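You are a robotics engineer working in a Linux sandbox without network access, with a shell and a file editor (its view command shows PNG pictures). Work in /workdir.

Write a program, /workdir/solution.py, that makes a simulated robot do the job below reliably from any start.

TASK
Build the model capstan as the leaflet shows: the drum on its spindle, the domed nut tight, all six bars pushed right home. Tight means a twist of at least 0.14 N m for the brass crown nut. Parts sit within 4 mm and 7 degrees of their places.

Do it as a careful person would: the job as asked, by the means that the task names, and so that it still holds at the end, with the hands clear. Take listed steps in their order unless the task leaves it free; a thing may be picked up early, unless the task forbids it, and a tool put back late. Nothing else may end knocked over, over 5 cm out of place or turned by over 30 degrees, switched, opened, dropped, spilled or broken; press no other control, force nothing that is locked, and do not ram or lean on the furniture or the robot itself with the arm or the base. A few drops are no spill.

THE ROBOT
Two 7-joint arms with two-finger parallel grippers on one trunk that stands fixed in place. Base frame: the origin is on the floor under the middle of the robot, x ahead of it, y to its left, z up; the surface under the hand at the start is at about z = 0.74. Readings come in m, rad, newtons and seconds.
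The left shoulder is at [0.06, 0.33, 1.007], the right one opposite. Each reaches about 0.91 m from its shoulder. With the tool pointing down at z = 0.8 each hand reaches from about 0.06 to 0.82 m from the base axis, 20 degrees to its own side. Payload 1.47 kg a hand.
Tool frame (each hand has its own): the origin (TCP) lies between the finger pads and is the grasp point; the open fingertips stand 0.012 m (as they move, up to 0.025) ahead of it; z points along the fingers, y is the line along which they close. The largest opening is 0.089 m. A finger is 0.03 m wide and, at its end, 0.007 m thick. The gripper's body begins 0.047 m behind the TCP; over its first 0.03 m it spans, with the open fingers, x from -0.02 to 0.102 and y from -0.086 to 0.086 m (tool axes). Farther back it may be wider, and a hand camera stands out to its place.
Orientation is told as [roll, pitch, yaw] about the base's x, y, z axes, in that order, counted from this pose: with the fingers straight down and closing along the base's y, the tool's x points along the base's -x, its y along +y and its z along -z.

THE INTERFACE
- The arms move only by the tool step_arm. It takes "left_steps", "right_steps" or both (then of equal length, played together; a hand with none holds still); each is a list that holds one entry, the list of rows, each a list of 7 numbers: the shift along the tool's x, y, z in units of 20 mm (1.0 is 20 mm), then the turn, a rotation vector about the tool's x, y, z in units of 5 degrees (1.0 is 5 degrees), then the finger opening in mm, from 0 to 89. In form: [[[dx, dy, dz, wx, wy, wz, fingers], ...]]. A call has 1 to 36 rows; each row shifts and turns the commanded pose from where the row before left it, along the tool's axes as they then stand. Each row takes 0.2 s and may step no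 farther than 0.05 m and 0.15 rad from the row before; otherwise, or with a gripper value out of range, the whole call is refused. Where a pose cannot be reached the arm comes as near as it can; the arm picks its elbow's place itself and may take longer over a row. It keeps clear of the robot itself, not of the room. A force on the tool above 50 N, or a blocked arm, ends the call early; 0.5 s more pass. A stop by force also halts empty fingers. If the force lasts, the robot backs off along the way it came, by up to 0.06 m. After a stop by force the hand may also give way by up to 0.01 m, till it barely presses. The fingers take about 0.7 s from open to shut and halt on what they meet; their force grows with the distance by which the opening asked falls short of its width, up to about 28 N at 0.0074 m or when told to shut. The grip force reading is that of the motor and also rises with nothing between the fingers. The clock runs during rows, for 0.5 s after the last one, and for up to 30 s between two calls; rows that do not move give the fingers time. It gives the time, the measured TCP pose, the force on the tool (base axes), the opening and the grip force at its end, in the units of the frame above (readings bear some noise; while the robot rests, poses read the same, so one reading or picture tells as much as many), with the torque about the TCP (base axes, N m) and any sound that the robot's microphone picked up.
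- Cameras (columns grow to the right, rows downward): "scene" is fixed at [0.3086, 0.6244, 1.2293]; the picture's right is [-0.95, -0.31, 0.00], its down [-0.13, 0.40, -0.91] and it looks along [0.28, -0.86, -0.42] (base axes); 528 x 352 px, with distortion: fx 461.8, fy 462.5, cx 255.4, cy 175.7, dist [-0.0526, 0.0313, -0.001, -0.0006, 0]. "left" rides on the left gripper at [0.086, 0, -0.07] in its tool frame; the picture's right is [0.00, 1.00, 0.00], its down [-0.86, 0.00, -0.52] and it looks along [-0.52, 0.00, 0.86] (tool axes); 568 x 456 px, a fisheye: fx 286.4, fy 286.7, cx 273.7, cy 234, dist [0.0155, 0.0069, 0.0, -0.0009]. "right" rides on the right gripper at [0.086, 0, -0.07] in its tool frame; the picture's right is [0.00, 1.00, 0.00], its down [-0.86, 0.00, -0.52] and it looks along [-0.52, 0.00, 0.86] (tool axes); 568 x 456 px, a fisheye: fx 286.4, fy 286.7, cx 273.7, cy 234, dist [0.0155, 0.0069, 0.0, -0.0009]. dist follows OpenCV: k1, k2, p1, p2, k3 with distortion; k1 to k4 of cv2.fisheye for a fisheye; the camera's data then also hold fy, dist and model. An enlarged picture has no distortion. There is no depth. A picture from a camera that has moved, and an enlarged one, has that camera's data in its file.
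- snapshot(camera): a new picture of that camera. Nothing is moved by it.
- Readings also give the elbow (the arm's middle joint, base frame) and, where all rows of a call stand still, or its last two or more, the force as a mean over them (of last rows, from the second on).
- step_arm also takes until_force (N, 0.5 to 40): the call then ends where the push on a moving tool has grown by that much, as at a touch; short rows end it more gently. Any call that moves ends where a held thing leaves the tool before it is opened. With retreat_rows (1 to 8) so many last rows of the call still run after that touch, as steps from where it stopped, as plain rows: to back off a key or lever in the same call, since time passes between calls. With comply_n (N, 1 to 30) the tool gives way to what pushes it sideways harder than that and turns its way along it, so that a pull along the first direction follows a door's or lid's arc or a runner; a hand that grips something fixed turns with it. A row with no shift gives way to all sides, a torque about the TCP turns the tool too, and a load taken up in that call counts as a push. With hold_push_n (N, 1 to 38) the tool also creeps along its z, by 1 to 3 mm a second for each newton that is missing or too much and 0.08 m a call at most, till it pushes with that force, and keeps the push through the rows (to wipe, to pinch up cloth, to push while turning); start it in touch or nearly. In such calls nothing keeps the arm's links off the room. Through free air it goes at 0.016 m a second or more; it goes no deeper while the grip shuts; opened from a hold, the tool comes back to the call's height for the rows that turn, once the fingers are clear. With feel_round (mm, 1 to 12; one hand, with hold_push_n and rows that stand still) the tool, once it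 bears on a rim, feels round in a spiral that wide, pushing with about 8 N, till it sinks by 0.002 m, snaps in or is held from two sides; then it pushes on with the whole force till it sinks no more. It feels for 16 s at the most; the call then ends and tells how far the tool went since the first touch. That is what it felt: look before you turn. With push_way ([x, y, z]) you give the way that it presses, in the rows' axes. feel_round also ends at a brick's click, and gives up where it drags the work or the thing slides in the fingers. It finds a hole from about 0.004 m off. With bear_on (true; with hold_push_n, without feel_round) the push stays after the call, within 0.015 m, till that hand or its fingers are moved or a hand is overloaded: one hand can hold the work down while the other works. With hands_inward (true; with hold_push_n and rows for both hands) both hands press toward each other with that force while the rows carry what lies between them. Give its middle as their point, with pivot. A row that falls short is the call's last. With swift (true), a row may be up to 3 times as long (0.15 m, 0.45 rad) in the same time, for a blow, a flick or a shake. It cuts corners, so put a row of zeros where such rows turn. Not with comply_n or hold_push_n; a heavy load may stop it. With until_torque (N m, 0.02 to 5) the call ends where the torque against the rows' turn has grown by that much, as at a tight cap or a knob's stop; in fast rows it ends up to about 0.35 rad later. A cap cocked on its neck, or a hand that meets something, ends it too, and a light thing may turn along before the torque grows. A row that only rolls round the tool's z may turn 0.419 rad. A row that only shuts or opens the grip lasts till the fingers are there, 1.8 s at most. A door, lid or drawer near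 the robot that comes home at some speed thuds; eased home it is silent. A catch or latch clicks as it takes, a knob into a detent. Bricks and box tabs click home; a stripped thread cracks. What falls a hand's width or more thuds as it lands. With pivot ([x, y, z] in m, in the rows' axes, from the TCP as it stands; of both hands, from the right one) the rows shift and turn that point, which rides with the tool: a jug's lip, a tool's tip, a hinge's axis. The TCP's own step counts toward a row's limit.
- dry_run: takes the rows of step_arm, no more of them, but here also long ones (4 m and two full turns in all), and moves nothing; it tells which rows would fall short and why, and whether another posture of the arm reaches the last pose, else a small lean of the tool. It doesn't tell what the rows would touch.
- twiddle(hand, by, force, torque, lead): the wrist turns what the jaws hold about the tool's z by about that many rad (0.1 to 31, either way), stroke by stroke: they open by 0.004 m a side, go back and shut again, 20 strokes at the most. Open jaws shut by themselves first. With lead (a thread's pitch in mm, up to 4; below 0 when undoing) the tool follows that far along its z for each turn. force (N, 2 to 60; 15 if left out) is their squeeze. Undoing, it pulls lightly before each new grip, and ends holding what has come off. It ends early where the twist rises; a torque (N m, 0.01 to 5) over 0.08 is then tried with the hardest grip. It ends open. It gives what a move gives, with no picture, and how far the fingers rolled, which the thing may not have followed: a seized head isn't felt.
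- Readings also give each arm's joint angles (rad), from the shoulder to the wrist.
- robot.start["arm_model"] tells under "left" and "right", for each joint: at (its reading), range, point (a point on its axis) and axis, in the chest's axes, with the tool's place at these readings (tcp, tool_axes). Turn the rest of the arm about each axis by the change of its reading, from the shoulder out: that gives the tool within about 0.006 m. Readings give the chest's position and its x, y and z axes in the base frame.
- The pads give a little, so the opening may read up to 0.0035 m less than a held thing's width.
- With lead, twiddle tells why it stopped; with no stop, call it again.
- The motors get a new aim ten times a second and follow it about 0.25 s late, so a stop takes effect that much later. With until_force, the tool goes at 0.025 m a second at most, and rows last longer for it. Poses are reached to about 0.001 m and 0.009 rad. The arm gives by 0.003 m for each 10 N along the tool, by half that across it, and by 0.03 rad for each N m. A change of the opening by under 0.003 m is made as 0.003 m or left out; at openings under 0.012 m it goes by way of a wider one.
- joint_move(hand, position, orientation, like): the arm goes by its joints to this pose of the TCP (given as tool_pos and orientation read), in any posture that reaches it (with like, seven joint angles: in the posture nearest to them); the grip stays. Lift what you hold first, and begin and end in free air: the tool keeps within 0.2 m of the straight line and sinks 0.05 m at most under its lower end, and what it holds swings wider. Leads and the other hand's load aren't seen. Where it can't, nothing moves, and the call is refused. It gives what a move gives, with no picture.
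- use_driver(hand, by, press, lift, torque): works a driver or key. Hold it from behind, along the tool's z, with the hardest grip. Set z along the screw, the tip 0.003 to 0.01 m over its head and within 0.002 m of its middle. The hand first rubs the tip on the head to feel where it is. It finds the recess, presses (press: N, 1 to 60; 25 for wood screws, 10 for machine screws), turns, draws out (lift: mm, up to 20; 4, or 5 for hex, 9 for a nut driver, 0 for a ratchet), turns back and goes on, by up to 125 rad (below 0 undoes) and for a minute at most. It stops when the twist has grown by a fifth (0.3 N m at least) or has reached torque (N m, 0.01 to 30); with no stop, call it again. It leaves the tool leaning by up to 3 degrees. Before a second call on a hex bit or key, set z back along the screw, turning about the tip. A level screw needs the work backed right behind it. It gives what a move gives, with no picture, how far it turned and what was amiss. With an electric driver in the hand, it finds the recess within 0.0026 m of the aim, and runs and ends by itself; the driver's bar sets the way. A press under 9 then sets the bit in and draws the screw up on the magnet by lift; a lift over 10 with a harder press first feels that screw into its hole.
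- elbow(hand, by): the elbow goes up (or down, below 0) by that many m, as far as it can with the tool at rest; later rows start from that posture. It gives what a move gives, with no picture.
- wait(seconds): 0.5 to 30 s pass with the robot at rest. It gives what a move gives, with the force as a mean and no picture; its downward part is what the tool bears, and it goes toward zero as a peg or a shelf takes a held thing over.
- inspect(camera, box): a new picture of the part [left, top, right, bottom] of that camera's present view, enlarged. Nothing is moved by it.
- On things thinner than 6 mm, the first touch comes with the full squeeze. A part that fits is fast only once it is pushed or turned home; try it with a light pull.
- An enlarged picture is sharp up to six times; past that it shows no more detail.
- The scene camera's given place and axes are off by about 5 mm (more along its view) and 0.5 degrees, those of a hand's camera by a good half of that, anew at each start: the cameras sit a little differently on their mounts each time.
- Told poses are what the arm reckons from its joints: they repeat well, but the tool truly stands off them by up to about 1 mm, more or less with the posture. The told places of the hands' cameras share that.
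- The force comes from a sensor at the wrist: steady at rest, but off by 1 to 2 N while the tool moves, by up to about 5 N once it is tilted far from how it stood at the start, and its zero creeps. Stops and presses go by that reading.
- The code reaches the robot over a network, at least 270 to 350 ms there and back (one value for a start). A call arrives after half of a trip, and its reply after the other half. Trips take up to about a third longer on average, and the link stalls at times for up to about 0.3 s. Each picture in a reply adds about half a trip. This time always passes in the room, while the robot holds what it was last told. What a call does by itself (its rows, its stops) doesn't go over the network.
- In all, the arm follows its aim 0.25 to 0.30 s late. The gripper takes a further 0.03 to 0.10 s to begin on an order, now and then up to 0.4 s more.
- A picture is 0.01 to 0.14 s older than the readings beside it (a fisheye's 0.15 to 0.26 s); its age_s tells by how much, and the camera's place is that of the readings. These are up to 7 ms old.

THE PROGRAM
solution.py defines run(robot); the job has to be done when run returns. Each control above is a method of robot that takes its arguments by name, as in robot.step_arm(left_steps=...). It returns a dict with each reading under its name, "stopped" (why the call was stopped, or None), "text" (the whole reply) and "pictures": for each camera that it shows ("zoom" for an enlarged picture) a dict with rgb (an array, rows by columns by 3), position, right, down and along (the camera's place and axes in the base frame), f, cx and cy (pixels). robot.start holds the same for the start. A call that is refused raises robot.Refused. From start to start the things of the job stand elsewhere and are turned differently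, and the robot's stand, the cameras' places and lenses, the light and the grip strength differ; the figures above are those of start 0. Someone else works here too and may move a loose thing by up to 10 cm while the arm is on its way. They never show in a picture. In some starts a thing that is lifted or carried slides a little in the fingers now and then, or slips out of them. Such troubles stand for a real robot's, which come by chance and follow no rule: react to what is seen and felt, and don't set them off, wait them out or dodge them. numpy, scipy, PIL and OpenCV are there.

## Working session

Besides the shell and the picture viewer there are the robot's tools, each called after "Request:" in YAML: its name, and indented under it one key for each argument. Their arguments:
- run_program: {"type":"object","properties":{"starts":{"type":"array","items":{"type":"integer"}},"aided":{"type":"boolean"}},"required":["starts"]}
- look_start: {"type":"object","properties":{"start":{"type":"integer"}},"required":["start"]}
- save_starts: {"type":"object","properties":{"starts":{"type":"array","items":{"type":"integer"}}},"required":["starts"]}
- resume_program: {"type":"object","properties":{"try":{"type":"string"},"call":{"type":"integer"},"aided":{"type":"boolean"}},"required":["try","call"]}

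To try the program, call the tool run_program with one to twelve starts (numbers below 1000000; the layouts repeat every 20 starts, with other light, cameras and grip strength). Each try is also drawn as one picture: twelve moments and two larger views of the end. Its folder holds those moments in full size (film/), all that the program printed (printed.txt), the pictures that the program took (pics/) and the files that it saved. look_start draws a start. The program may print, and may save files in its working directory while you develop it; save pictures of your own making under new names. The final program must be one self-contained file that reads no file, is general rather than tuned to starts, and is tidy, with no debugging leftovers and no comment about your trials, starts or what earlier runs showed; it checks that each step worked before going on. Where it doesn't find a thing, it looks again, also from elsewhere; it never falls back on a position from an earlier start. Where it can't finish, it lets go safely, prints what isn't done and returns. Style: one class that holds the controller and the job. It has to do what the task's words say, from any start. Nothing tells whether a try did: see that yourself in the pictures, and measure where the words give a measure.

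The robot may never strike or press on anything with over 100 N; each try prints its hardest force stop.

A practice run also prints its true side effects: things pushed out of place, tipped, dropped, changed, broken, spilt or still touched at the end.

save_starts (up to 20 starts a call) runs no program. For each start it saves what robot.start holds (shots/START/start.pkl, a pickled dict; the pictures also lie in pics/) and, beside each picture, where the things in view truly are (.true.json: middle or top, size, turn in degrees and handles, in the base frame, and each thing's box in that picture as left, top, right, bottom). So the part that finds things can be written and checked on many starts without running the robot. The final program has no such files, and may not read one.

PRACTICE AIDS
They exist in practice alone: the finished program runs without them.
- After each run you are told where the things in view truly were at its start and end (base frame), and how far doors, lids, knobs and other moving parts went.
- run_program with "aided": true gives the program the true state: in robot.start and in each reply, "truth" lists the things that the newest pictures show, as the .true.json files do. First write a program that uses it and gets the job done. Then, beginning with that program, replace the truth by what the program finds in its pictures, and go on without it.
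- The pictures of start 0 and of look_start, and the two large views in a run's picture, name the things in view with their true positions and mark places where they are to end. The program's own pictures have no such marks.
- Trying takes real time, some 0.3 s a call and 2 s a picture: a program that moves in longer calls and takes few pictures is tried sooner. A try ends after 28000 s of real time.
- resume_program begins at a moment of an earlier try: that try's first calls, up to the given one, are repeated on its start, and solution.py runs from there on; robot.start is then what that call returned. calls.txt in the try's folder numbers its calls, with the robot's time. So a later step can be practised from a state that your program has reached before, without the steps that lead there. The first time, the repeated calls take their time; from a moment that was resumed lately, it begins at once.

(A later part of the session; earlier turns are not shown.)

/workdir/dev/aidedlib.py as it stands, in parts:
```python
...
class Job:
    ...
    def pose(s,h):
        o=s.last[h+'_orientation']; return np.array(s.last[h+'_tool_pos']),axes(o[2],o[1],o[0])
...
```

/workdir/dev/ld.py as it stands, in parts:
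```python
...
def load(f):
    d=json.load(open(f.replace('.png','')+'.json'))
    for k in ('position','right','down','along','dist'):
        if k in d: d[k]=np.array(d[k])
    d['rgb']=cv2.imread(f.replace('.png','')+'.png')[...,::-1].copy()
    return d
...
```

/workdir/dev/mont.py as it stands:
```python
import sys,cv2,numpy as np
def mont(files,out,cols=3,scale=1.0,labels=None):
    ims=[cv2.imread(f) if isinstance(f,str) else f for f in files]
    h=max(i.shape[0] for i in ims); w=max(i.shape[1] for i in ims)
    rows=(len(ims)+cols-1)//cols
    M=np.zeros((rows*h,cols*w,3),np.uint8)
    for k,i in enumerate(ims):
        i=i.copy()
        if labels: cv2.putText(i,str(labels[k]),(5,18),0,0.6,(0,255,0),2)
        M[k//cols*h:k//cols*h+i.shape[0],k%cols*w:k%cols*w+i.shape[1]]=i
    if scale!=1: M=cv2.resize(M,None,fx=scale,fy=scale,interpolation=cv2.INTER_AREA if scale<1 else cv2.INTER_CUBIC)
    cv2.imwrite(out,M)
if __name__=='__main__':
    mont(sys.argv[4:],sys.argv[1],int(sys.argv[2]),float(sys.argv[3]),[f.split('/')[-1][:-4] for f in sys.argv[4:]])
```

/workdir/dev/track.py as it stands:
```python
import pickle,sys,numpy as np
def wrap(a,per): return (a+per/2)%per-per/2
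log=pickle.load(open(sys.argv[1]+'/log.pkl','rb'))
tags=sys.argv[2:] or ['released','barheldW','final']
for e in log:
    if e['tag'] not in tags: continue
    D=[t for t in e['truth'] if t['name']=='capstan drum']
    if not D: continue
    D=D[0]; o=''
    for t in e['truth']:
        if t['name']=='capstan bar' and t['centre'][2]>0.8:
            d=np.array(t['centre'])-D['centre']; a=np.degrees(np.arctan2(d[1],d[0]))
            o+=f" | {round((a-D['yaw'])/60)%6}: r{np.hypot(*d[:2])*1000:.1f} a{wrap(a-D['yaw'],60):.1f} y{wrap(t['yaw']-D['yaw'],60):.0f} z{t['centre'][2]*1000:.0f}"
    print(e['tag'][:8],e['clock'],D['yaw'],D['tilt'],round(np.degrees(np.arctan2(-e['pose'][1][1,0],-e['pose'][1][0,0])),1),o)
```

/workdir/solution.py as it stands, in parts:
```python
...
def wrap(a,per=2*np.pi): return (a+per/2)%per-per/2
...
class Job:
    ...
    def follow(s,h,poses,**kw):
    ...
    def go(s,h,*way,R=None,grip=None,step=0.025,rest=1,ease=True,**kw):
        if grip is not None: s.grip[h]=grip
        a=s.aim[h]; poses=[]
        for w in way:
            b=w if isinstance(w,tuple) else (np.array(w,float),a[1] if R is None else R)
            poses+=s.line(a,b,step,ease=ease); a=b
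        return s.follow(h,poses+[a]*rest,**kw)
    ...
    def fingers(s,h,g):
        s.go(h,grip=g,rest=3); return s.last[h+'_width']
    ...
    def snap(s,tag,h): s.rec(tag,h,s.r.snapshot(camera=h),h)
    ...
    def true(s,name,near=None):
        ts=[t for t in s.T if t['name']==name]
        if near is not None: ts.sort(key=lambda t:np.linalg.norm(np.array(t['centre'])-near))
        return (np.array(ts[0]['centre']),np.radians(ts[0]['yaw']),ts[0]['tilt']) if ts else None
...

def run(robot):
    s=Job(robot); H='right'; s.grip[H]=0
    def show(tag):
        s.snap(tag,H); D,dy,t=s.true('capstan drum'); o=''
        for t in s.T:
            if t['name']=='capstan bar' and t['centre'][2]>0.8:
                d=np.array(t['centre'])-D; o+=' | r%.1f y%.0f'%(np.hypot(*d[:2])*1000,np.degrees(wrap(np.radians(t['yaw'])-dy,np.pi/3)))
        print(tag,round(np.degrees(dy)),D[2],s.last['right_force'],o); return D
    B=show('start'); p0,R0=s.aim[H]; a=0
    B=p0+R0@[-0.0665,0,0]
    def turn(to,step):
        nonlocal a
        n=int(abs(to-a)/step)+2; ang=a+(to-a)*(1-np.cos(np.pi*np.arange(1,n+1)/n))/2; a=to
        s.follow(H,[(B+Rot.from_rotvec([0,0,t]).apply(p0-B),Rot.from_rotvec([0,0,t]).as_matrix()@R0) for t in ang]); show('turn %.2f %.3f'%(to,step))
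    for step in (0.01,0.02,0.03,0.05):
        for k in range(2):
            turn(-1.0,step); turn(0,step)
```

```bash
cd /workdir; python dev/track.py runs/011_start16 released final; python dev/track.py runs/011_start19 released final; tail -12 runs/011_start16/printed.txt
```

```text
released 280.0 -139.0 0 40.5  | 0: r66.6 a0.3 y-1 z830
released 315.4 162.0 0 40.8  | 0: r66.4 a-0.4 y0 z830 | 1: r65.9 a-1.3 y-1 z830
released 350.6 100.0 0 40.4  | 0: r66.5 a2.2 y3 z830 | 1: r66.4 a1.6 y1 z830 | 2: r65.9 a0.7 y0 z830
released 385.4 40.0 0 40.2  | 0: r66.5 a2.6 y3 z830 | 1: r67.1 a0.3 y1 z830 | 2: r66.1 a-0.4 y1 z830 | 3: r66.1 a-0.5 y0 z830
released 419.1 -19.0 0 40.4  | 0: r67.1 a1.6 y2 z830 | 1: r66.5 a1.6 y3 z830 | 2: r66.5 a1.2 y3 z830 | 3: r66.4 a0.6 y1 z830 | 4: r65.9 a-0.3 y-1 z830
released 452.0 -72.0 0 47.9  | 0: r67.1 a2.1 y2 z830 | 1: r67.1 a1.7 y3 z830 | 2: r66.7 a1.9 y3 z830 | 3: r65.8 a1.5 y3 z830 | 4: r66.3 a0.7 y1 z830 | 5: r66.6 a0.7 y0 z830
final 454.7 -72.0 0 55.3  | 0: r67.1 a2.1 y2 z830 | 1: r67.1 a1.7 y3 z830 | 2: r66.7 a1.9 y3 z830 | 3: r65.8 a1.5 y3 z830 | 4: r66.3 a0.7 y1 z830 | 5: r66.6 a0.7 y0 z830
released 293.9 -135.0 0 44.6  | 0: r66.5 a0.0 y0 z830
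released 328.0 166.0 0 44.8  | 0: r65.7 a0.8 y0 z830 | 1: r67.2 a-0.4 y-1 z830
released 361.4 105.0 0 44.6  | 0: r66.2 a-0.1 y-1 z830 | 1: r66.8 a-1.5 y-2 z830 | 2: r67.2 a-0.6 y0 z830
released 395.3 44.0 0 44.5  | 0: r66.5 a1.0 y1 z830 | 1: r66.7 a-1.0 y-1 z830 | 2: r66.5 a0.3 y0 z830 | 3: r65.8 a0.4 y1 z830
released 428.3 -15.0 0 44.7  | 0: r66.0 a1.0 y1 z830 | 1: r66.5 a1.2 y1 z830 | 2: r67.1 a2.4 y3 z830 | 3: r66.9 a1.2 y2 z830 | 4: r65.8 a-0.6 y0 z830
released 461.2 -74.0 0 45.8  | 0: r66.1 a1.6 y1 z830 | 1: r66.7 a1.0 y1 z830 | 2: r67.3 a2.0 y3 z830 | 3: r66.8 a0.5 y2 z830 | 4: r66.0 a-0.0 y0 z830 | 5: r66.5 a0.2 y0 z830
final 464.0 -74.0 0 59.7  | 0: r66.1 a1.6 y1 z830 | 1: r66.7 a1.0 y1 z830 | 2: r67.3 a2.0 y3 z830 | 3: r66.8 a0.5 y2 z830 | 4: r66.0 a-0.0 y0 z830 | 5: r66.5 a0.2 y0 z830
  home at 64.9
bar5 in hand [ 1.8  0.4 15.4] tilt 1 w 0.0099 27.6
  home at 65.6 [0.4, -0.4, -0.8]
  turned [0.1, 0.4, -0.3] [-0.07, 0.02, -0.01]
  home at 65.6
base [ 0.636 -0.114  0.798] -12.000000000000002 drum [ 0.636 -0.114  0.807] -72.0 nut (array([ 0.636, -0.114,  0.854]), np.float64(-2.0943951023931953), 0)
   bar r 67.1 ang 2.1 yaw 2 z 0.83 tilt 3
   bar r 67.1 ang 1.7 yaw 3 z 0.83 tilt 3
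   bar r 66.7 ang 1.9 yaw 3 z 0.83 tilt 3
   bar r 65.8 ang 1.5 yaw 3 z 0.83 tilt 3
   bar r 66.3 ang 0.7 yaw 1 z 0.83 tilt 3
   bar r 66.6 ang 0.7 yaw 0 z 0.83 tilt 3
```

View /workdir/runs/011_start16/film.png

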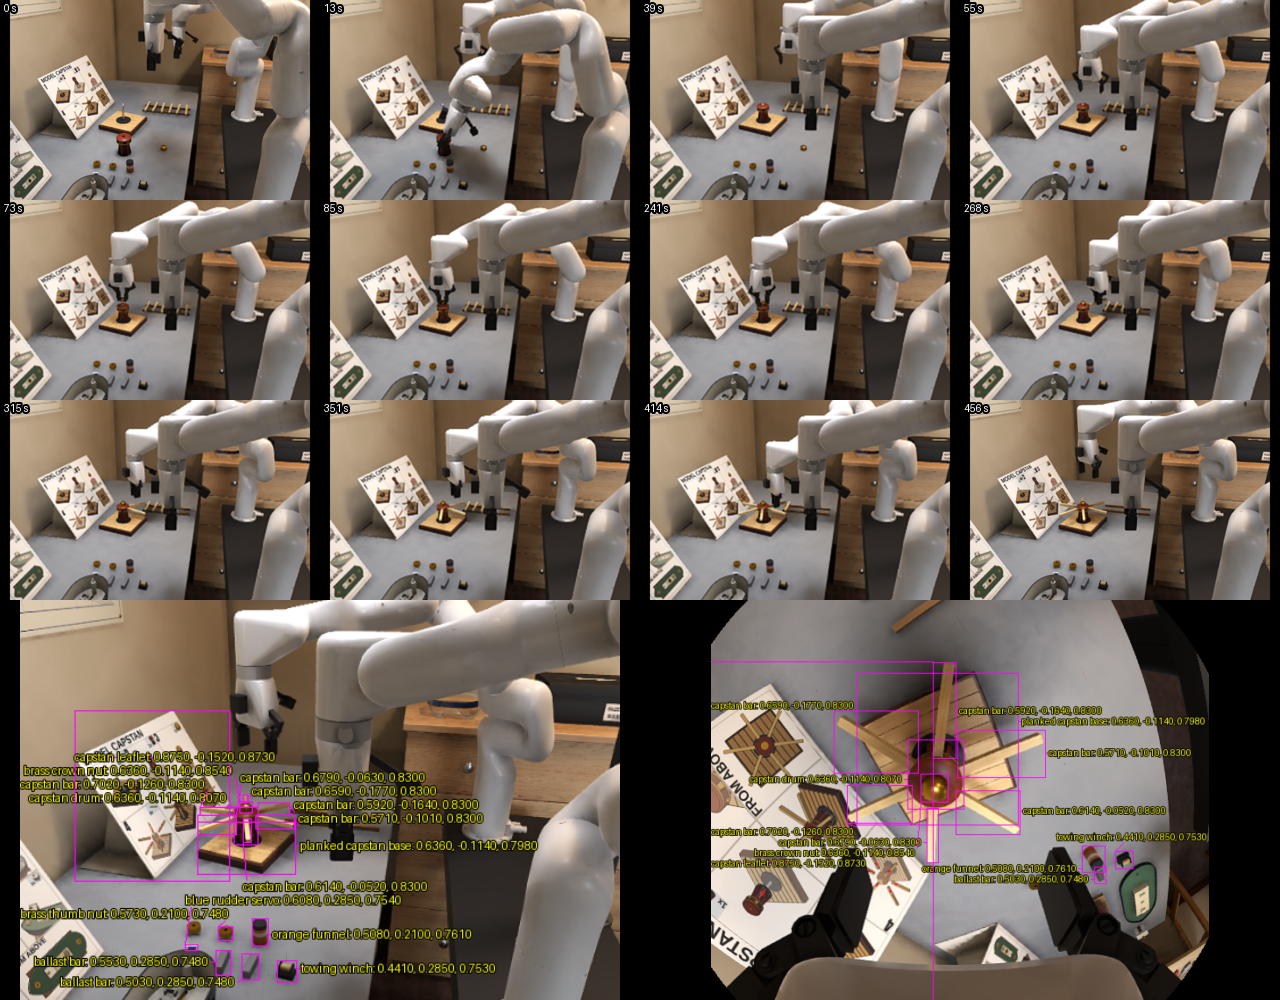

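```bash
cd /workdir; python - <<'E'
s=open('solution.py').read()
i=s.index('def run(robot):')
s=s[:i]+'''def run(robot):
    s=Job(robot); H='right'; s.grip[H]=0
    def show(tag):
        s.snap(tag,H); D,dy,t=s.true('capstan drum'); o=''
        for t in s.T:
            if t['name']=='capstan bar' and t['centre'][2]>0.8:
                d=np.array(t['centre'])-D; o+=' | r%.1f y%.0f'%(np.hypot(*d[:2])*1000,np.degrees(wrap(np.radians(t['yaw'])-dy,np.pi/3)))
        print(tag,round(np.degrees(dy)),o); return D
    B=show('start'); p0,R0=s.aim[H]; a=0
    B=p0+R0@[-0.0665,0,0]
    def turn(to,step):
        nonlocal a
        n=int(abs(to-a)/step)+2; ang=a+(to-a)*(1-np.cos(np.pi*np.arange(1,n+1)/n))/2; a=to
        s.follow(H,[(B+Rot.from_rotvec([0,0,t]).apply(p0-B),Rot.from_rotvec([0,0,t]).as_matrix()@R0) for t in ang]); show('%.2f'%(to))
    s.fingers(H,15); s.go(H,s.aim[H][0]+R0@[0.035,0,0],step=0.004); p0=s.aim[H][0]; show('loose')
    for t in (-0.2,-0.4,-0.6,-0.8,-1.0,-0.8,-0.6,-0.4,-0.2,0): turn(t,0.02)
    for t in (-1,0,-1,0): turn(t,0.02)
    for t in (-1,0,-1,0): turn(t,0.07)
'''
open('solution.py','w').write(s)
E
```

```text
(no output)
```

Request:
resume_program:
  try: "011_start16"
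  call: 95
  aided: true

```text
start 16: the program ran to its end; ended at 455 s after 47 calls; force stops 0; side effects: none; picture: runs/013_start16/film.png
truly, at the start (base frame, m): planked capstan base middle [0.636, -0.114, 0.798], turned -12.0 degrees; capstan drum middle [0.563, 0.105, 0.778], turned -126.0 degrees; capstan bar middle [0.354, -0.315, 0.757], turned -88.0 degrees; capstan bar middle [0.396, -0.315, 0.757], turned -93.0 degrees; capstan bar middle [0.438, -0.315, 0.757], turned -89.0 degrees; capstan bar middle [0.48, -0.315, 0.757], turned -87.0 degrees; capstan bar middle [0.522, -0.315, 0.757], turned -92.0 degrees; capstan bar middle [0.564, -0.314, 0.757], turned -90.0 degrees; brass crown nut middle [0.414, 0.048, 0.748], turned -123.0 degrees; bar rest middle [0.459, -0.315, 0.746], turned -90.0 degrees; safety goggles middle [0.15, -0.75, 0.987], turned -180.0 degrees; orange funnel middle [0.508, 0.21, 0.761], turned -90.0 degrees; brass thumb nut middle [0.573, 0.21, 0.748], turned 90.0 degrees; brass thumb nut middle [0.635, 0.21, 0.748], turned 90.0 degrees; towing winch middle [0.441, 0.285, 0.753], turned -96.0 degrees; ballast bar middle [0.503, 0.285, 0.748], turned -93.0 degrees
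truly, at the end (base frame, m): planked capstan base middle [0.636, -0.115, 0.798], turned -12.0 degrees; capstan drum middle [0.636, -0.114, 0.807], turned 156.0 degrees; capstan bar middle [0.576, -0.086, 0.83], turned 154.0 degrees; capstan bar middle [0.581, -0.154, 0.83], turned -144.0 degrees; capstan bar middle [0.646, -0.181, 0.83], turned -80.0 degrees; capstan bar middle [0.48, -0.315, 0.757], turned -87.0 degrees; capstan bar middle [0.522, -0.315, 0.757], turned -92.0 degrees; capstan bar middle [0.564, -0.314, 0.757], turned -90.0 degrees; brass crown nut middle [0.636, -0.115, 0.854], turned -120.0 degrees; capstan leaflet middle [0.875, -0.152, 0.873], turned -93.0 degrees; bar rest middle [0.459, -0.315, 0.746], turned -90.0 degrees; towing winch middle [0.441, 0.285, 0.753], turned -96.0 degrees; orange funnel middle [0.508, 0.21, 0.761], turned -90.0 degrees; ballast bar middle [0.503, 0.285, 0.748], turned -93.0 degrees; ballast bar middle [0.553, 0.285, 0.748], turned -87.0 degrees; brass thumb nut middle [0.573, 0.21, 0.748], turned 90.0 degrees
start 162  | r66.1 y0 | r66.6 y-1 | r66.3 y-0
loose 162  | r66.1 y0 | r66.6 y-1 | r66.3 y-0
-0.20 154  | r66.6 y0 | r67.1 y-1 | r66.0 y-3
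-0.40 143  | r67.2 y1 | r66.9 y-1 | r65.9 y-3
-0.60 131  | r66.5 y2 | r67.5 y1 | r66.5 y-2
-0.80 120  | r66.4 y2 | r66.0 y1 | r66.0 y-3
-1.00 109  | r66.1 y2 | r66.1 y1 | r65.8 y-3
-0.80 113  | r67.1 y2 | r67.4 y1 | r66.6 y3
-0.60 124  | r66.9 y2 | r66.2 y1 | r65.8 y3
-0.40 135  | r66.5 y2 | r66.5 y1 | r66.5 y3
-0.20 147  | r66.6 y0 | r66.2 y0 | r67.0 y2
0.00 158  | r65.9 y0 | r67.0 y-1 | r66.9 y3
-1.00 109  | r66.7 y2 | r66.1 y1 | r65.8 y-3
0.00 157  | r66.3 y0 | r66.4 y-0 | r66.9 y3
-1.00 109  | r66.7 y1 | r67.1 y2 | r66.5 y-3
0.00 156  | r65.8 y-1 | r67.2 y0 | r67.7 y3
-1.00 110  | r66.7 y-1 | r67.1 y0 | r67.3 y-3
0.00 156  | r66.2 y-2 | r68.0 y-1 | r67.7 y4
-1.00 110  | r66.4 y-1 | r67.1 y0 | r67.3 y-3
0.00 156  | r66.2 y-2 | r68.0 y0 | r67.7 y4
```

```bash
cd /workdir; cat > dev/logs.py <<'E'
import pickle,cv2,numpy as np,sys
sys.path.insert(0,'/workdir/dev')
from mont import mont
def loadlog(run):
    log=pickle.load(open('/workdir/runs/'+run+'/log.pkl','rb'))
    for e in log:
        if e['pic']['rgb'].ndim<3: e['pic']['rgb']=cv2.imdecode(e['pic']['rgb'],1)
    return log
def bgr(im): return np.ascontiguousarray(im[...,::-1])
if __name__=='__main__':
    log=loadlog(sys.argv[1]); cols=int(sys.argv[2]); sc=float(sys.argv[3]); ims=[];lab=[]
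    for t in sys.argv[4:]:
        n,_,k=t.partition(':'); e=[e for e in log if e['tag']==n][int(k or 0)]
        ims.append(bgr(e['pic']['rgb'])); lab.append(t)
    mont(ims,'/workdir/dev/a.png',cols,sc,lab)
E
python dev/logs.py 011_start16 3 0.8 surveyR surveyL drumW drum drumheldW drumheld disc afterdrum cal:0
```

```text
(no output)
```

View /workdir/dev/a.png

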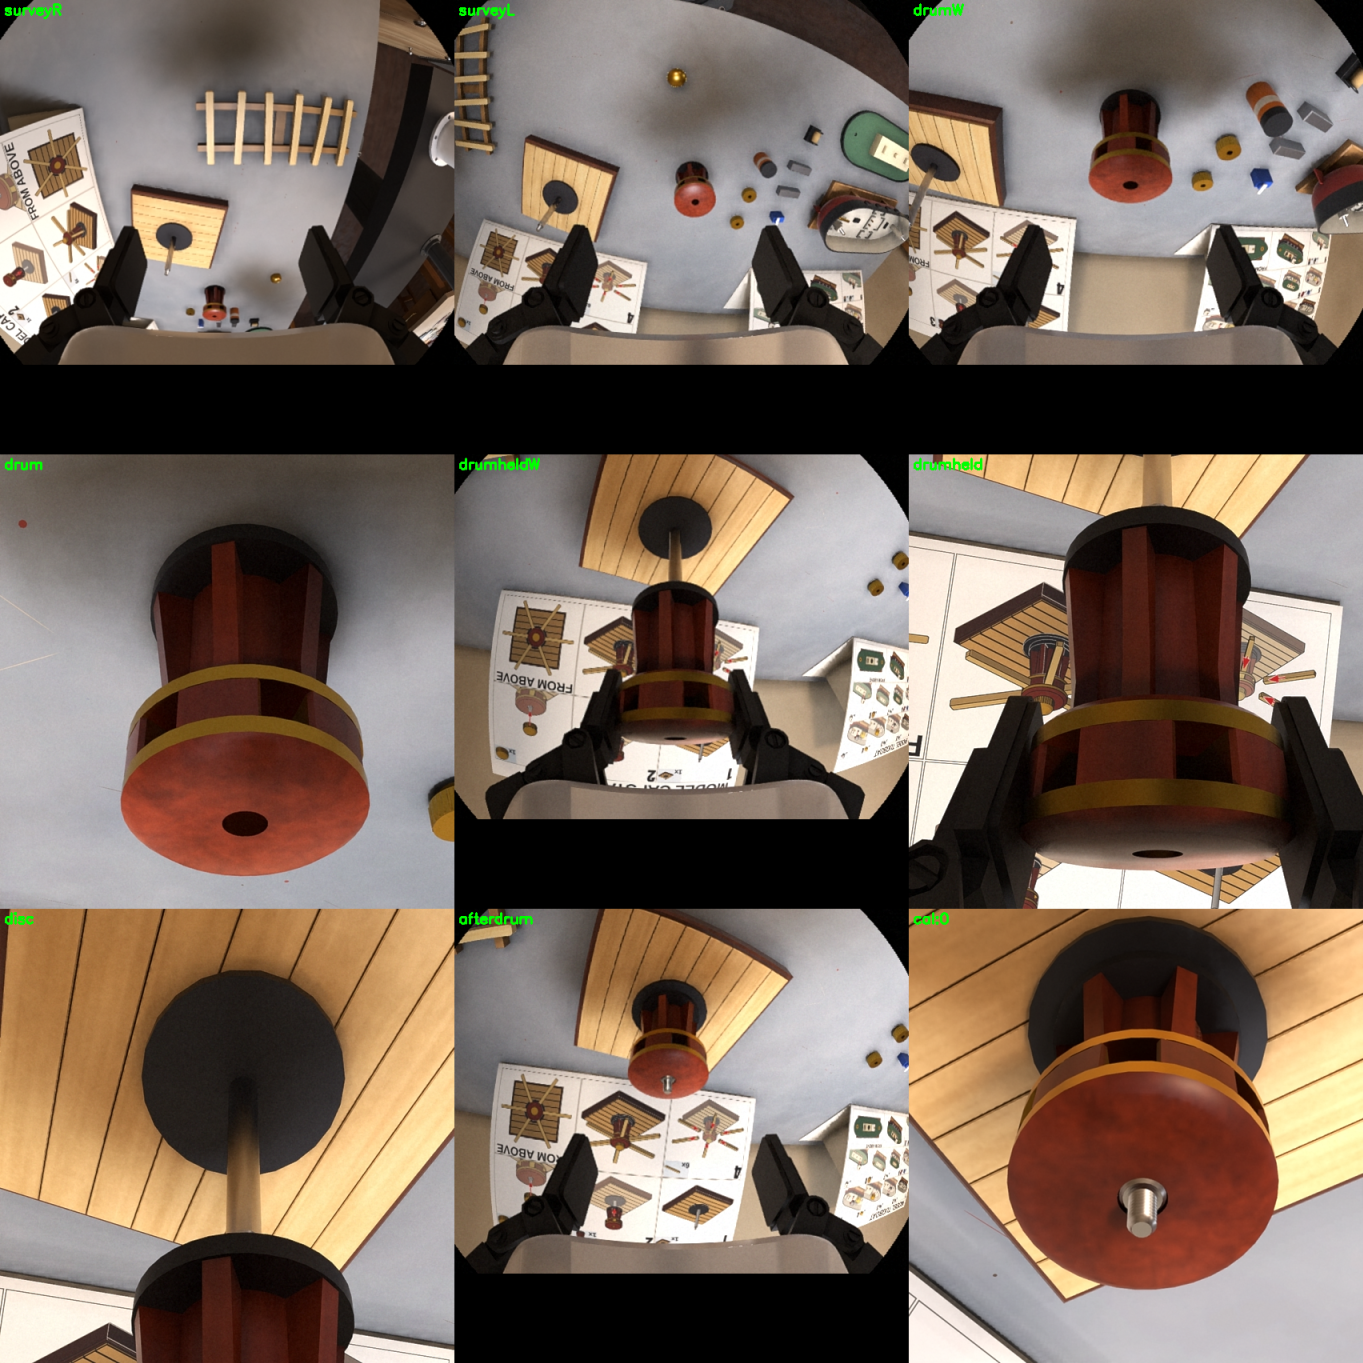

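```bash
cd /workdir; python dev/logs.py 011_start16 4 0.62 nutW nut nutgrip nutheldW nutheld nutdrum nutdone barW bar:1 barheldW:2 barheld:2 socket:2 mouth:1 released:2 final finalZ
```

```text
(no output)
```

View /workdir/dev/a.png

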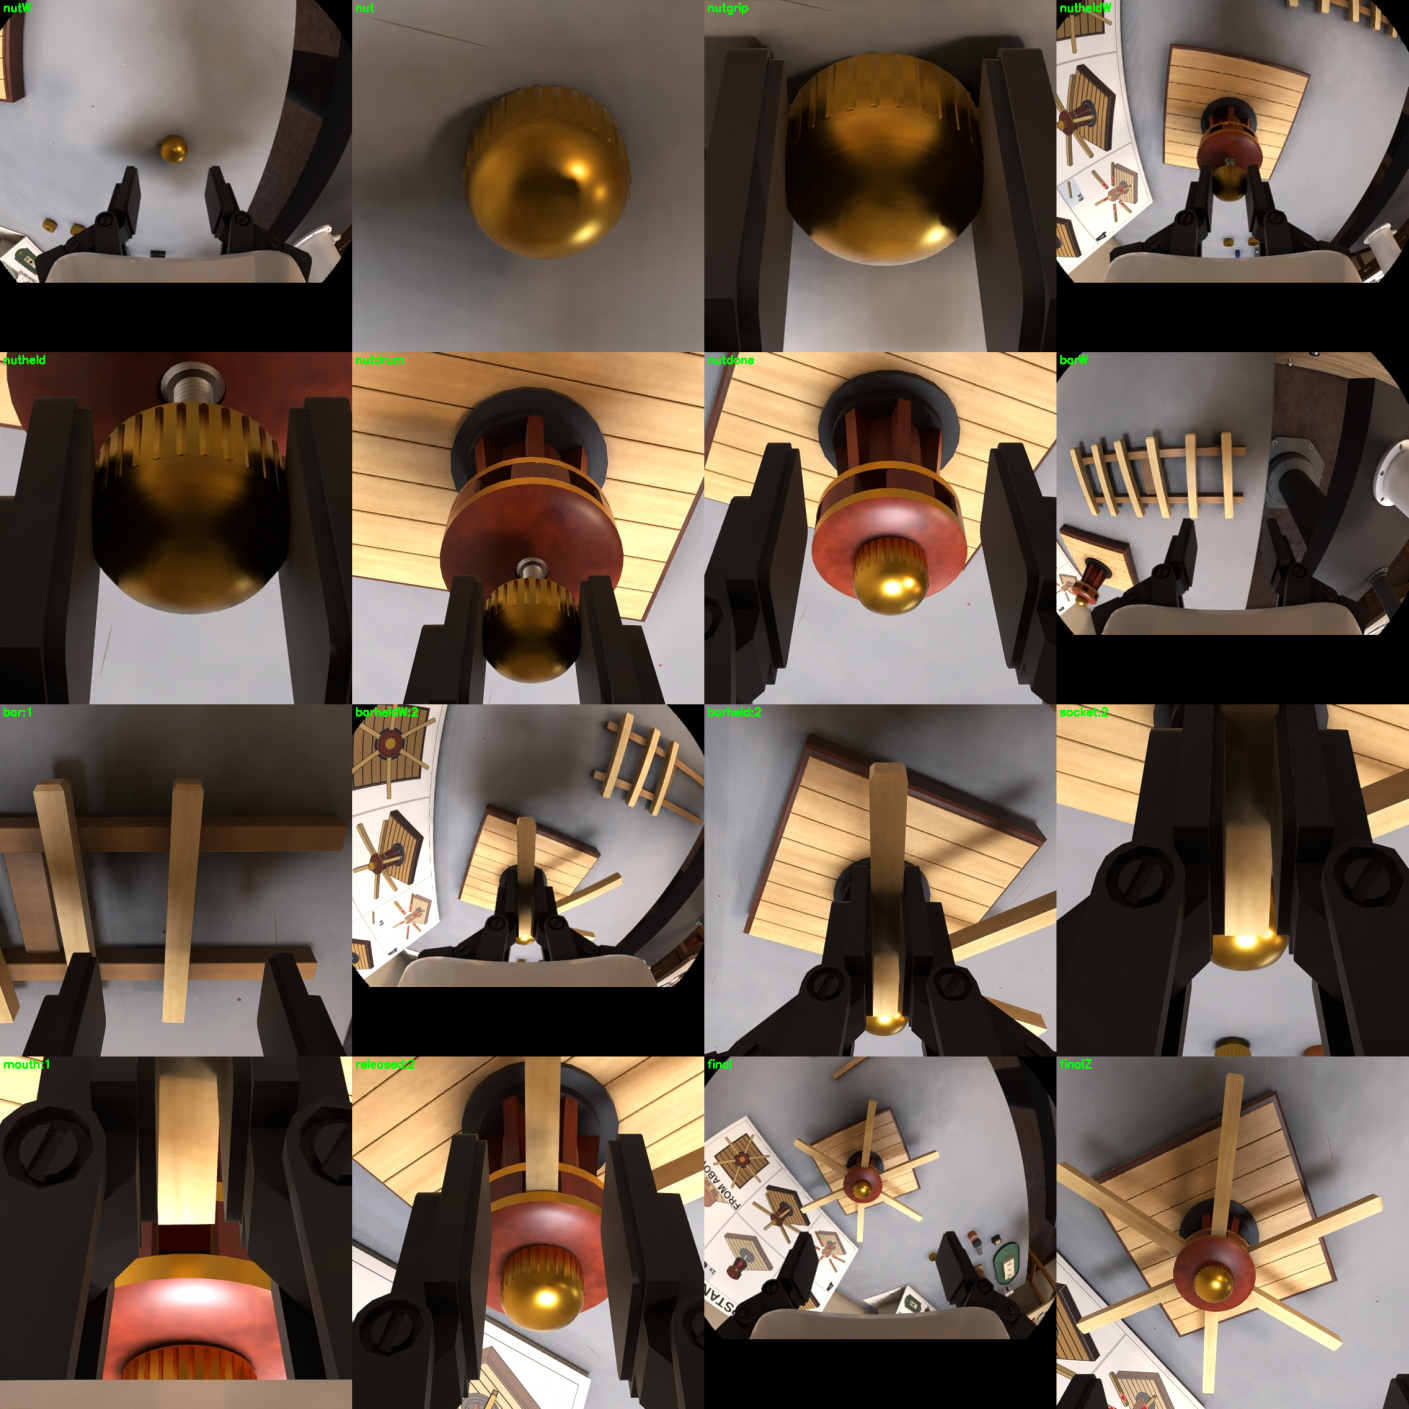

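```bash
cd /workdir; ls shots/0 shots/0/pics; python - <<'E'
import sys; sys.path.insert(0,'dev')
from mont import mont
mont([f'shots/{i}/pics/000_left.png' for i in range(20)],'dev/a.png',5,0.5,list(range(20)))
E
```

```text
shots/0:
pics
start.pkl

shots/0/pics:
000_left.json
000_left.png
000_left.true.json
000_right.json
000_right.png
000_right.true.json
000_scene.json
000_scene.png
000_scene.true.json
```

View /workdir/dev/a.png

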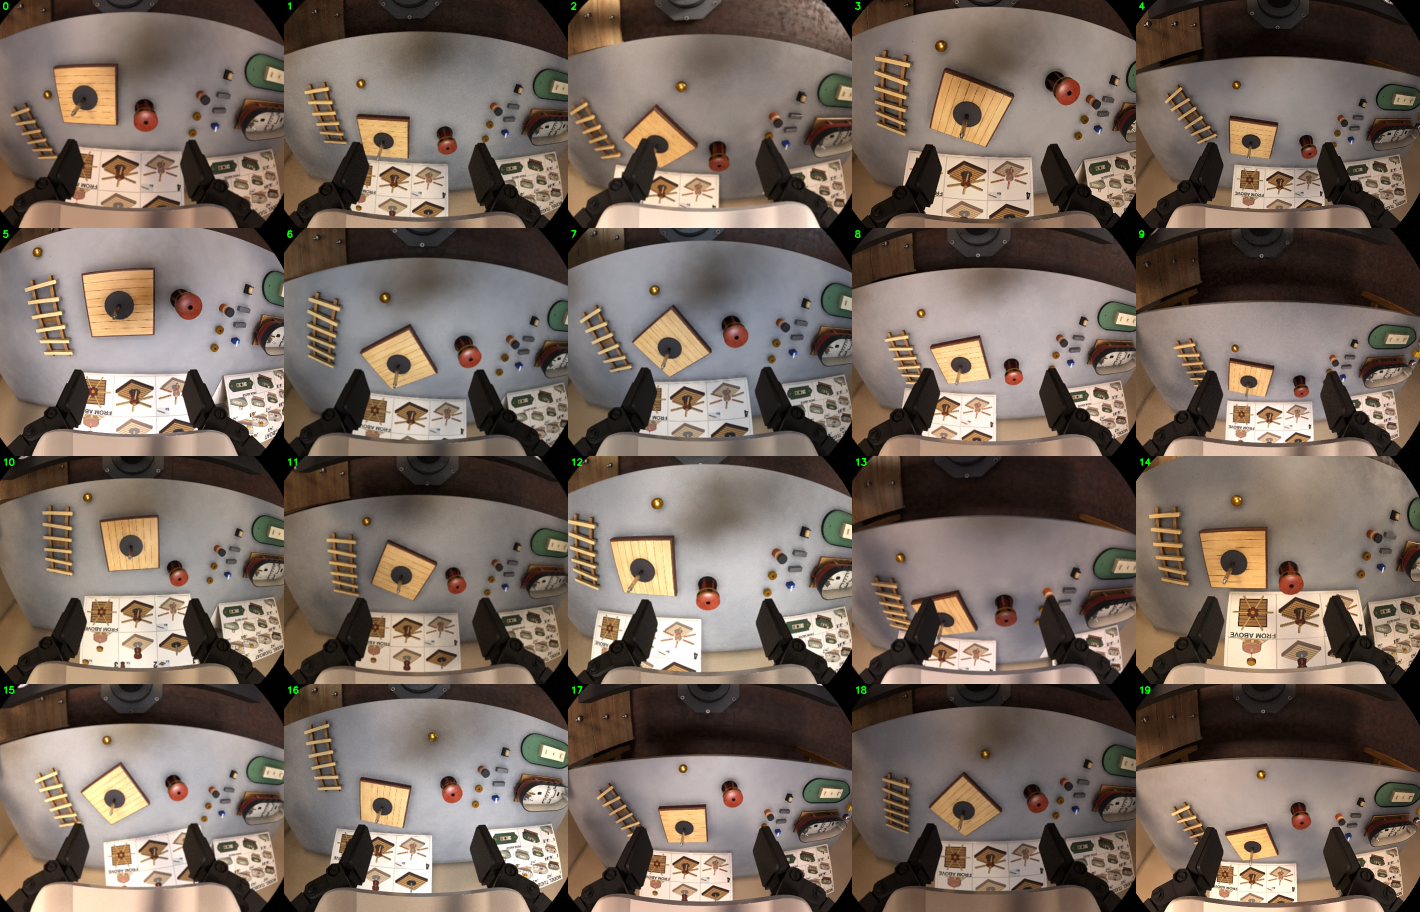

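```bash
cd /workdir; python - <<'E'
import sys; sys.path.insert(0,'dev')
from logs import *
log=loadlog('011_start16')
for t in ('surveyL','cal','barheld'):
    e=[e for e in log if e['tag']==t][0]
    print({k:(v if k!='rgb' else v.shape) for k,v in e['pic'].items()}); print(e['pose'])
seen=set()
for e in log:
    for t in e['truth']:
        if t['name'] not in seen: seen.add(t['name']); print(t['name'],t['centre'],t['size'],end=' | ')
print(log[1]['truth'][0])
E
```

```text
{'position': array([0.3956, 0.0433, 1.0697]), 'right': array([-0.1983,  0.9801, -0.0034]), 'down': array([0.8399, 0.1716, 0.5149]), 'along': array([ 0.5052,  0.0992, -0.8572]), 'f': 286.4, 'cx': 273.7, 'cy': 234.0, 'fy': 286.7, 'dist': array([ 0.0155,  0.0069,  0.    , -0.0009]), 'model': 'fisheye', 'age_s': 0.188, 'rgb': (456, 568, 3)}
(array([0.4802, 0.0603, 1.0003]), array([[-0.97985517, -0.1996673 , -0.00410068],
       [-0.1996468 ,  0.97985559, -0.00491769],
       [ 0.00499998, -0.00399994, -0.9999795 ]]))
{'position': array([ 0.5655, -0.1865,  0.9743]), 'right': array([-0.7574,  0.653 , -0.0035]), 'down': array([0.5574, 0.6493, 0.5174]), 'along': array([ 0.3401,  0.3899, -0.8557]), 'f': 1000.3, 'cx': 313.5, 'cy': 245.3, 'age_s': 0.174, 'rgb': (568, 568, 3)}
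(array([ 0.6223, -0.1203,  0.9046]), array([[-0.65395054, -0.75653535,  0.00171824],
       [-0.75653466,  0.65394056, -0.00412886],
       [ 0.002     , -0.00399998, -0.99999   ]]))
{'position': array([ 0.5345, -0.2527,  0.9546]), 'right': array([-0.8071,  0.5904, -0.0026]), 'down': array([0.5033, 0.6904, 0.5196]), 'along': array([ 0.3085,  0.4182, -0.8544]), 'f': 580.5, 'cx': 276.3, 'cy': 199.5, 'age_s': 0.2, 'rgb': (568, 568, 3)}
(array([ 0.5862, -0.1823,  0.8852]), array([[-0.59059263, -0.80696275,  0.00338571],
       [-0.80696428,  0.59059895,  0.00123971],
       [-0.003     , -0.00199999, -0.9999935 ]]))
planked capstan base [0.636, -0.114, 0.798] [0.17, 0.17, 0.116] | capstan drum [0.563, 0.105, 0.778] [0.058, 0.058, 0.076] | capstan bar [0.354, -0.315, 0.757] [0.11, 0.01, 0.01] | brass crown nut [0.414, 0.048, 0.748] [0.026, 0.026, 0.017] | bar rest [0.459, -0.315, 0.746] [0.074, 0.25, 0.012] | orange funnel [0.508, 0.21, 0.761] [0.026, 0.026, 0.042] | brass thumb nut [0.573, 0.21, 0.748] [0.025, 0.025, 0.016] | towing winch [0.441, 0.285, 0.753] [0.02, 0.028, 0.026] | ballast bar [0.503, 0.285, 0.748] [0.044, 0.014, 0.016] | blue rudder servo [0.608, 0.285, 0.754] [0.023, 0.02, 0.029] | capstan leaflet [0.875, -0.152, 0.873] [0.42, 0.193, 0.265] | {'name': 'planked capstan base', 'centre': [0.636, -0.114, 0.798], 'size': [0.17, 0.17, 0.116], 'yaw': -12.0, 'tilt': 0, 'foot_top_z': [0.74, 0.856]}
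```

```bash
cd /workdir; cat > dev/vis.py <<'E'
import numpy as np, cv2
from scipy.spatial.transform import Rotation
DOWN=np.diag([-1.,1.,-1.]); UP=np.array([0,0,1.])
def turn(v): return Rotation.from_rotvec(v).as_matrix()
def at(p,z): return np.array([p[0],p[1],z])
def heading(a): return np.array([np.cos(a),np.sin(a),0.])
def wrap(a,per=2*np.pi): return (a+per/2)%per-per/2
LIGHT,RED,YELLOW=np.eye(3)
def make_view(pic,tool,fix=np.zeros(6)):
    v={k:pic.get(k) for k in ('f','cx','cy','dist')}; v['fy']=pic.get('fy',pic['f']); v['tool']=tool
    v['eye']=np.array(pic['position']); v['axes']=np.column_stack([pic[k] for k in ('right','down','along')])
    rgb=np.log(cv2.GaussianBlur(pic['rgb'].astype(np.float32),(0,0),0.7)+8)
    v['maps']=np.dstack([rgb.mean(2),rgb[...,0]-rgb[...,1],rgb[...,1]-rgb[...,2]]); v['rgb']=pic['rgb']
    return moved(v,fix)
def moved(v,fix):
    R=v['tool'][1]
    return {**v,'eye':v['eye']+R@fix[:3],'axes':turn(R@fix[3:])@v['axes']}
def project(v,P):
    x,y,z=np.moveaxis((P-v['eye'])@v['axes'],-1,0)
    if v['dist'] is None: s=1/np.maximum(z,1e-4)
    else:
        r=np.hypot(x,y)+1e-12; t=np.arctan2(r,z); s=t*np.polyval([*v['dist'][::-1],1],t*t)/r
    return np.stack([v['cx']+v['f']*x*s,v['cy']+v['fy']*y*s],-1)
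def sample(im,uv):
    uv=uv.astype(np.float32)
    return cv2.remap(im,uv.reshape(len(uv),-1,2),None,cv2.INTER_LINEAR,borderMode=cv2.BORDER_REPLICATE).reshape(uv.shape[:-1]+(-1,))
def ring(r,z,ang): return np.c_[r*np.cos(ang),r*np.sin(ang),np.full(len(ang),z)]
def rim(eye,r,z,w,n=36,side=0.,part=0.9):
    half=part*np.arccos(min(1,r/max(np.hypot(*eye[:2]),1e-6))); a=np.arctan2(eye[1],eye[0])+side+np.linspace(-half,half,n)
    return ring(r,z,a),ring(r,z,a+0.01),np.tile(w,(n,1))
def hull(eye,P,w,n=90,keep=None):
    d=P-eye; z=d.mean(0); z/=np.linalg.norm(z); x=np.cross(z,[0.31,0.83,0.46]); x/=np.linalg.norm(x); y=np.cross(z,x)
    uv=np.c_[d@x,d@y]/(d@z)[:,None]
    i=cv2.convexHull((uv*1000).astype(np.float32),clockwise=True,returnPoints=False).ravel(); i=np.r_[i,i[0]]
    s=np.r_[0,np.cumsum(np.linalg.norm(np.diff(uv[i],axis=0),axis=1))]; t=(np.arange(n)+.5)/n*s[-1]
    a,b=[np.column_stack([np.interp(t+e,s,c) for c in P[i].T]) for e in (0,s[-1]*1e-4)]
    k=np.ones(n,bool) if keep is None else keep(a)
    return a[k],b[k],np.tile(w,(k.sum(),1))
def lathe(profile,n=48): return np.vstack([ring(r,z,np.arange(n)*2*np.pi/n) for r,z in profile])
def join(*parts): return [np.vstack(p) for p in zip(*parts)]
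def lay(v,outline,pose):
    t,R=pose; a,b,w=outline(R.T@(v['eye']-t)); uv=project(v,a@R.T+t); d=project(v,b@R.T+t)-uv
    n=np.c_[d[:,1],-d[:,0]]/(np.linalg.norm(d,axis=1)[:,None]+1e-12)
    H,W=v['maps'].shape[:2]; k=(uv.min(1)>3)&(uv[:,0]<W-4)&(uv[:,1]<H-4)
    return a[k],uv[k],n[k],w[k]
def edges(v,uv,n,w,reach):
    k=np.arange(-reach-4,reach+5.); side=np.array([-2,0,2.]); tan=np.c_[-n[:,1],n[:,0]]
    pts=uv[:,None,None]+k[None,:,None,None]*n[:,None,None]+side[None,None,:,None]*tan[:,None,None]
    prof=np.einsum('nksc,nc->nk',sample(v['maps'],pts),w)/3
    g=cv2.filter2D(prof,-1,np.array([[-.15,-.4,-.45,0,.45,.4,.15]]))[:,3:-3]
    mid=g[:,1:-1]; peak=(mid>=g[:,:-2])&(mid>g[:,2:])&(mid>0.05); off=k[4:-4]
    j=np.argmax(peak*np.sqrt(np.abs(mid))*np.exp(-0.7*(off/reach)**2),1); i=np.arange(len(j))
    lo,m,hi=g[i,j],g[i,j+1],g[i,j+2]
    return off[j]+np.clip(0.5*(lo-hi)/np.minimum(lo-2*m+hi,-1e-6),-.5,.5),np.clip(m/0.2,0,1)*peak[i,j]
def slide(v,uv,n,w,reach):
    step=max(2.,reach/14); maps=cv2.GaussianBlur(v['maps'],(0,0),0.6*step)
    k=np.arange(-int(reach/step),int(reach/step)+1)*step; S=np.stack(np.meshgrid(k,k),-1).reshape(-1,2)
    d=sample(maps,(uv+step*n)[:,None]+S)-sample(maps,(uv-step*n)[:,None]+S)
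    score=np.clip(np.einsum('nsc,nc->ns',d,w),-0.1,0.4).mean(0)-0.02*(S**2).sum(1)/reach**2
    return S[np.argmax(score)]
def fit(views,outline,pose,spread,search=0.,mount=None):
    sig=np.r_[spread,mount if mount is not None else np.zeros(6)]; free=np.flatnonzero(sig); x=np.zeros(12)
    def state(x): return (pose[0]+pose[1]@x[:3],pose[1]@turn(x[3:6])),[moved(v,x[6:]) for v in views] if mount is not None else views
    for reach in ([0] if search else [])+[10,6,4,3]:
        p,vs=state(x); obs=[]
        for v in vs:
            a,uv,n,w=lay(v,outline,p)
            if len(a)<8: return pose,0.,x[6:]
            if reach: off,wt=edges(v,uv,n,w,reach)
            else: off,wt=n@slide(v,uv,n,w,search*v['f']/np.linalg.norm(p[0]-v['eye'])),np.ones(len(a))
            obs.append((a,uv+off[:,None]*n,n,wt))
        def res(x):
            (t,R),vs=state(x)
            return np.concatenate([((project(v,a@R.T+t)-e)*n).sum(1) for v,(a,e,n,_) in zip(vs,obs)])
        wt=np.concatenate([o[3] for o in obs]); r=res(x)
        J=np.column_stack([(res(x+1e-3*sig[i]*np.eye(12)[i])-r)/1e-3 for i in free]); d=np.zeros(len(free))
        for scale in ([reach,reach/2,reach/3,reach/4] if reach else [1e3]):
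            W=wt/(1+((r+J@d)/scale)**2)**2/(4 if reach else 400)
            d=np.linalg.solve(J.T*W@J+np.eye(len(free)),-J.T*W@r-x[free]/sig[free])
        x[free]+=d*sig[free]
    return state(x)[0],float(np.mean((np.abs(r+J@d)<1.5)*wt)),x[6:]
def draw(v,outline,pose,g=0.7):
    im=np.ascontiguousarray((255*(v['rgb'][...,::-1]/255.)**g).astype(np.uint8)); a,uv,n,w=lay(v,outline,pose); off,wt=edges(v,uv,n,w,3)
    for p,o,k in zip(uv,off,wt): cv2.circle(im,tuple(np.int32(p*16)),20,(0,255,0) if k>.3 and abs(o)<1.5 else (255,0,255),-1,cv2.LINE_AA,4)
    return im
D=dict(rb=0.029,z=[0.054,0.0583,0.069,0.073],rt=0.027,rf=0.027,zf=0.005,rd=0.035,zd=0.004)
def head(eye):
    z=D['z']; far=lambda a:a[:,:2]@eye[:2]<0
    return join(*[rim(eye,D['rb'],z[i],YELLOW*s) for i,s in enumerate((1,-1,1,-1))],hull(eye,lathe([(D['rb'],z[3]),(D['rt'],0.076)]),RED,90,far))
def drum(eye): return join(head(eye),rim(eye,D['rf'],0,-LIGHT))
def seated(eye): return join(head(eye),rim(eye,D['rd'],-D['zd'],-LIGHT,50,part=1.2))
E
cat > dev/t1.py <<'E'
from vis import *; from logs import *
import time
def tr(e,name): return [np.array(t['centre']) for t in e['truth'] if t['name']==name][0]
ims=[]
for run in ('011_start16','011_start19','011_start5'):
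    log=loadlog(run); es=[e for e in log if e['tag']=='cal']; vs=[make_view(e['pic'],e['pose']) for e in es]
    B=tr(es[0],'capstan drum'); t0=time.time()
    p,q,fix=fit(vs,seated,(at(B,0.769),np.eye(3)),[.005,.005,0,0,0,0],0.01,[.003]*3+[.005]*3)
    print(run,B,p[0].round(4),q,(fix*1000).round(2),time.time()-t0)
    ims.append(draw(moved(vs[1],fix),seated,p))
mont(ims,'a.png',3,0.9)
E
cd dev; python t1.py
```

```text
011_start16 [ 0.636 -0.114  0.807] [ 0.6358 -0.1143  0.769 ] 0.6363129653071673 [ 4.7  -1.19 -5.53  3.63 -4.37  0.29] 0.06092691421508789
011_start19 [ 0.701 -0.033  0.807] [ 0.7018 -0.0322  0.769 ] 0.5523220534321572 [-1.62  0.41 -1.01 -6.76 -1.08 -0.09] 0.06116890907287598
011_start5 [0.456 0.024 0.807] [0.4563 0.0246 0.769 ] 0.6234331227117403 [ 0.83 -0.01 -4.64 -1.7   1.96 -0.09] 0.06023716926574707
```

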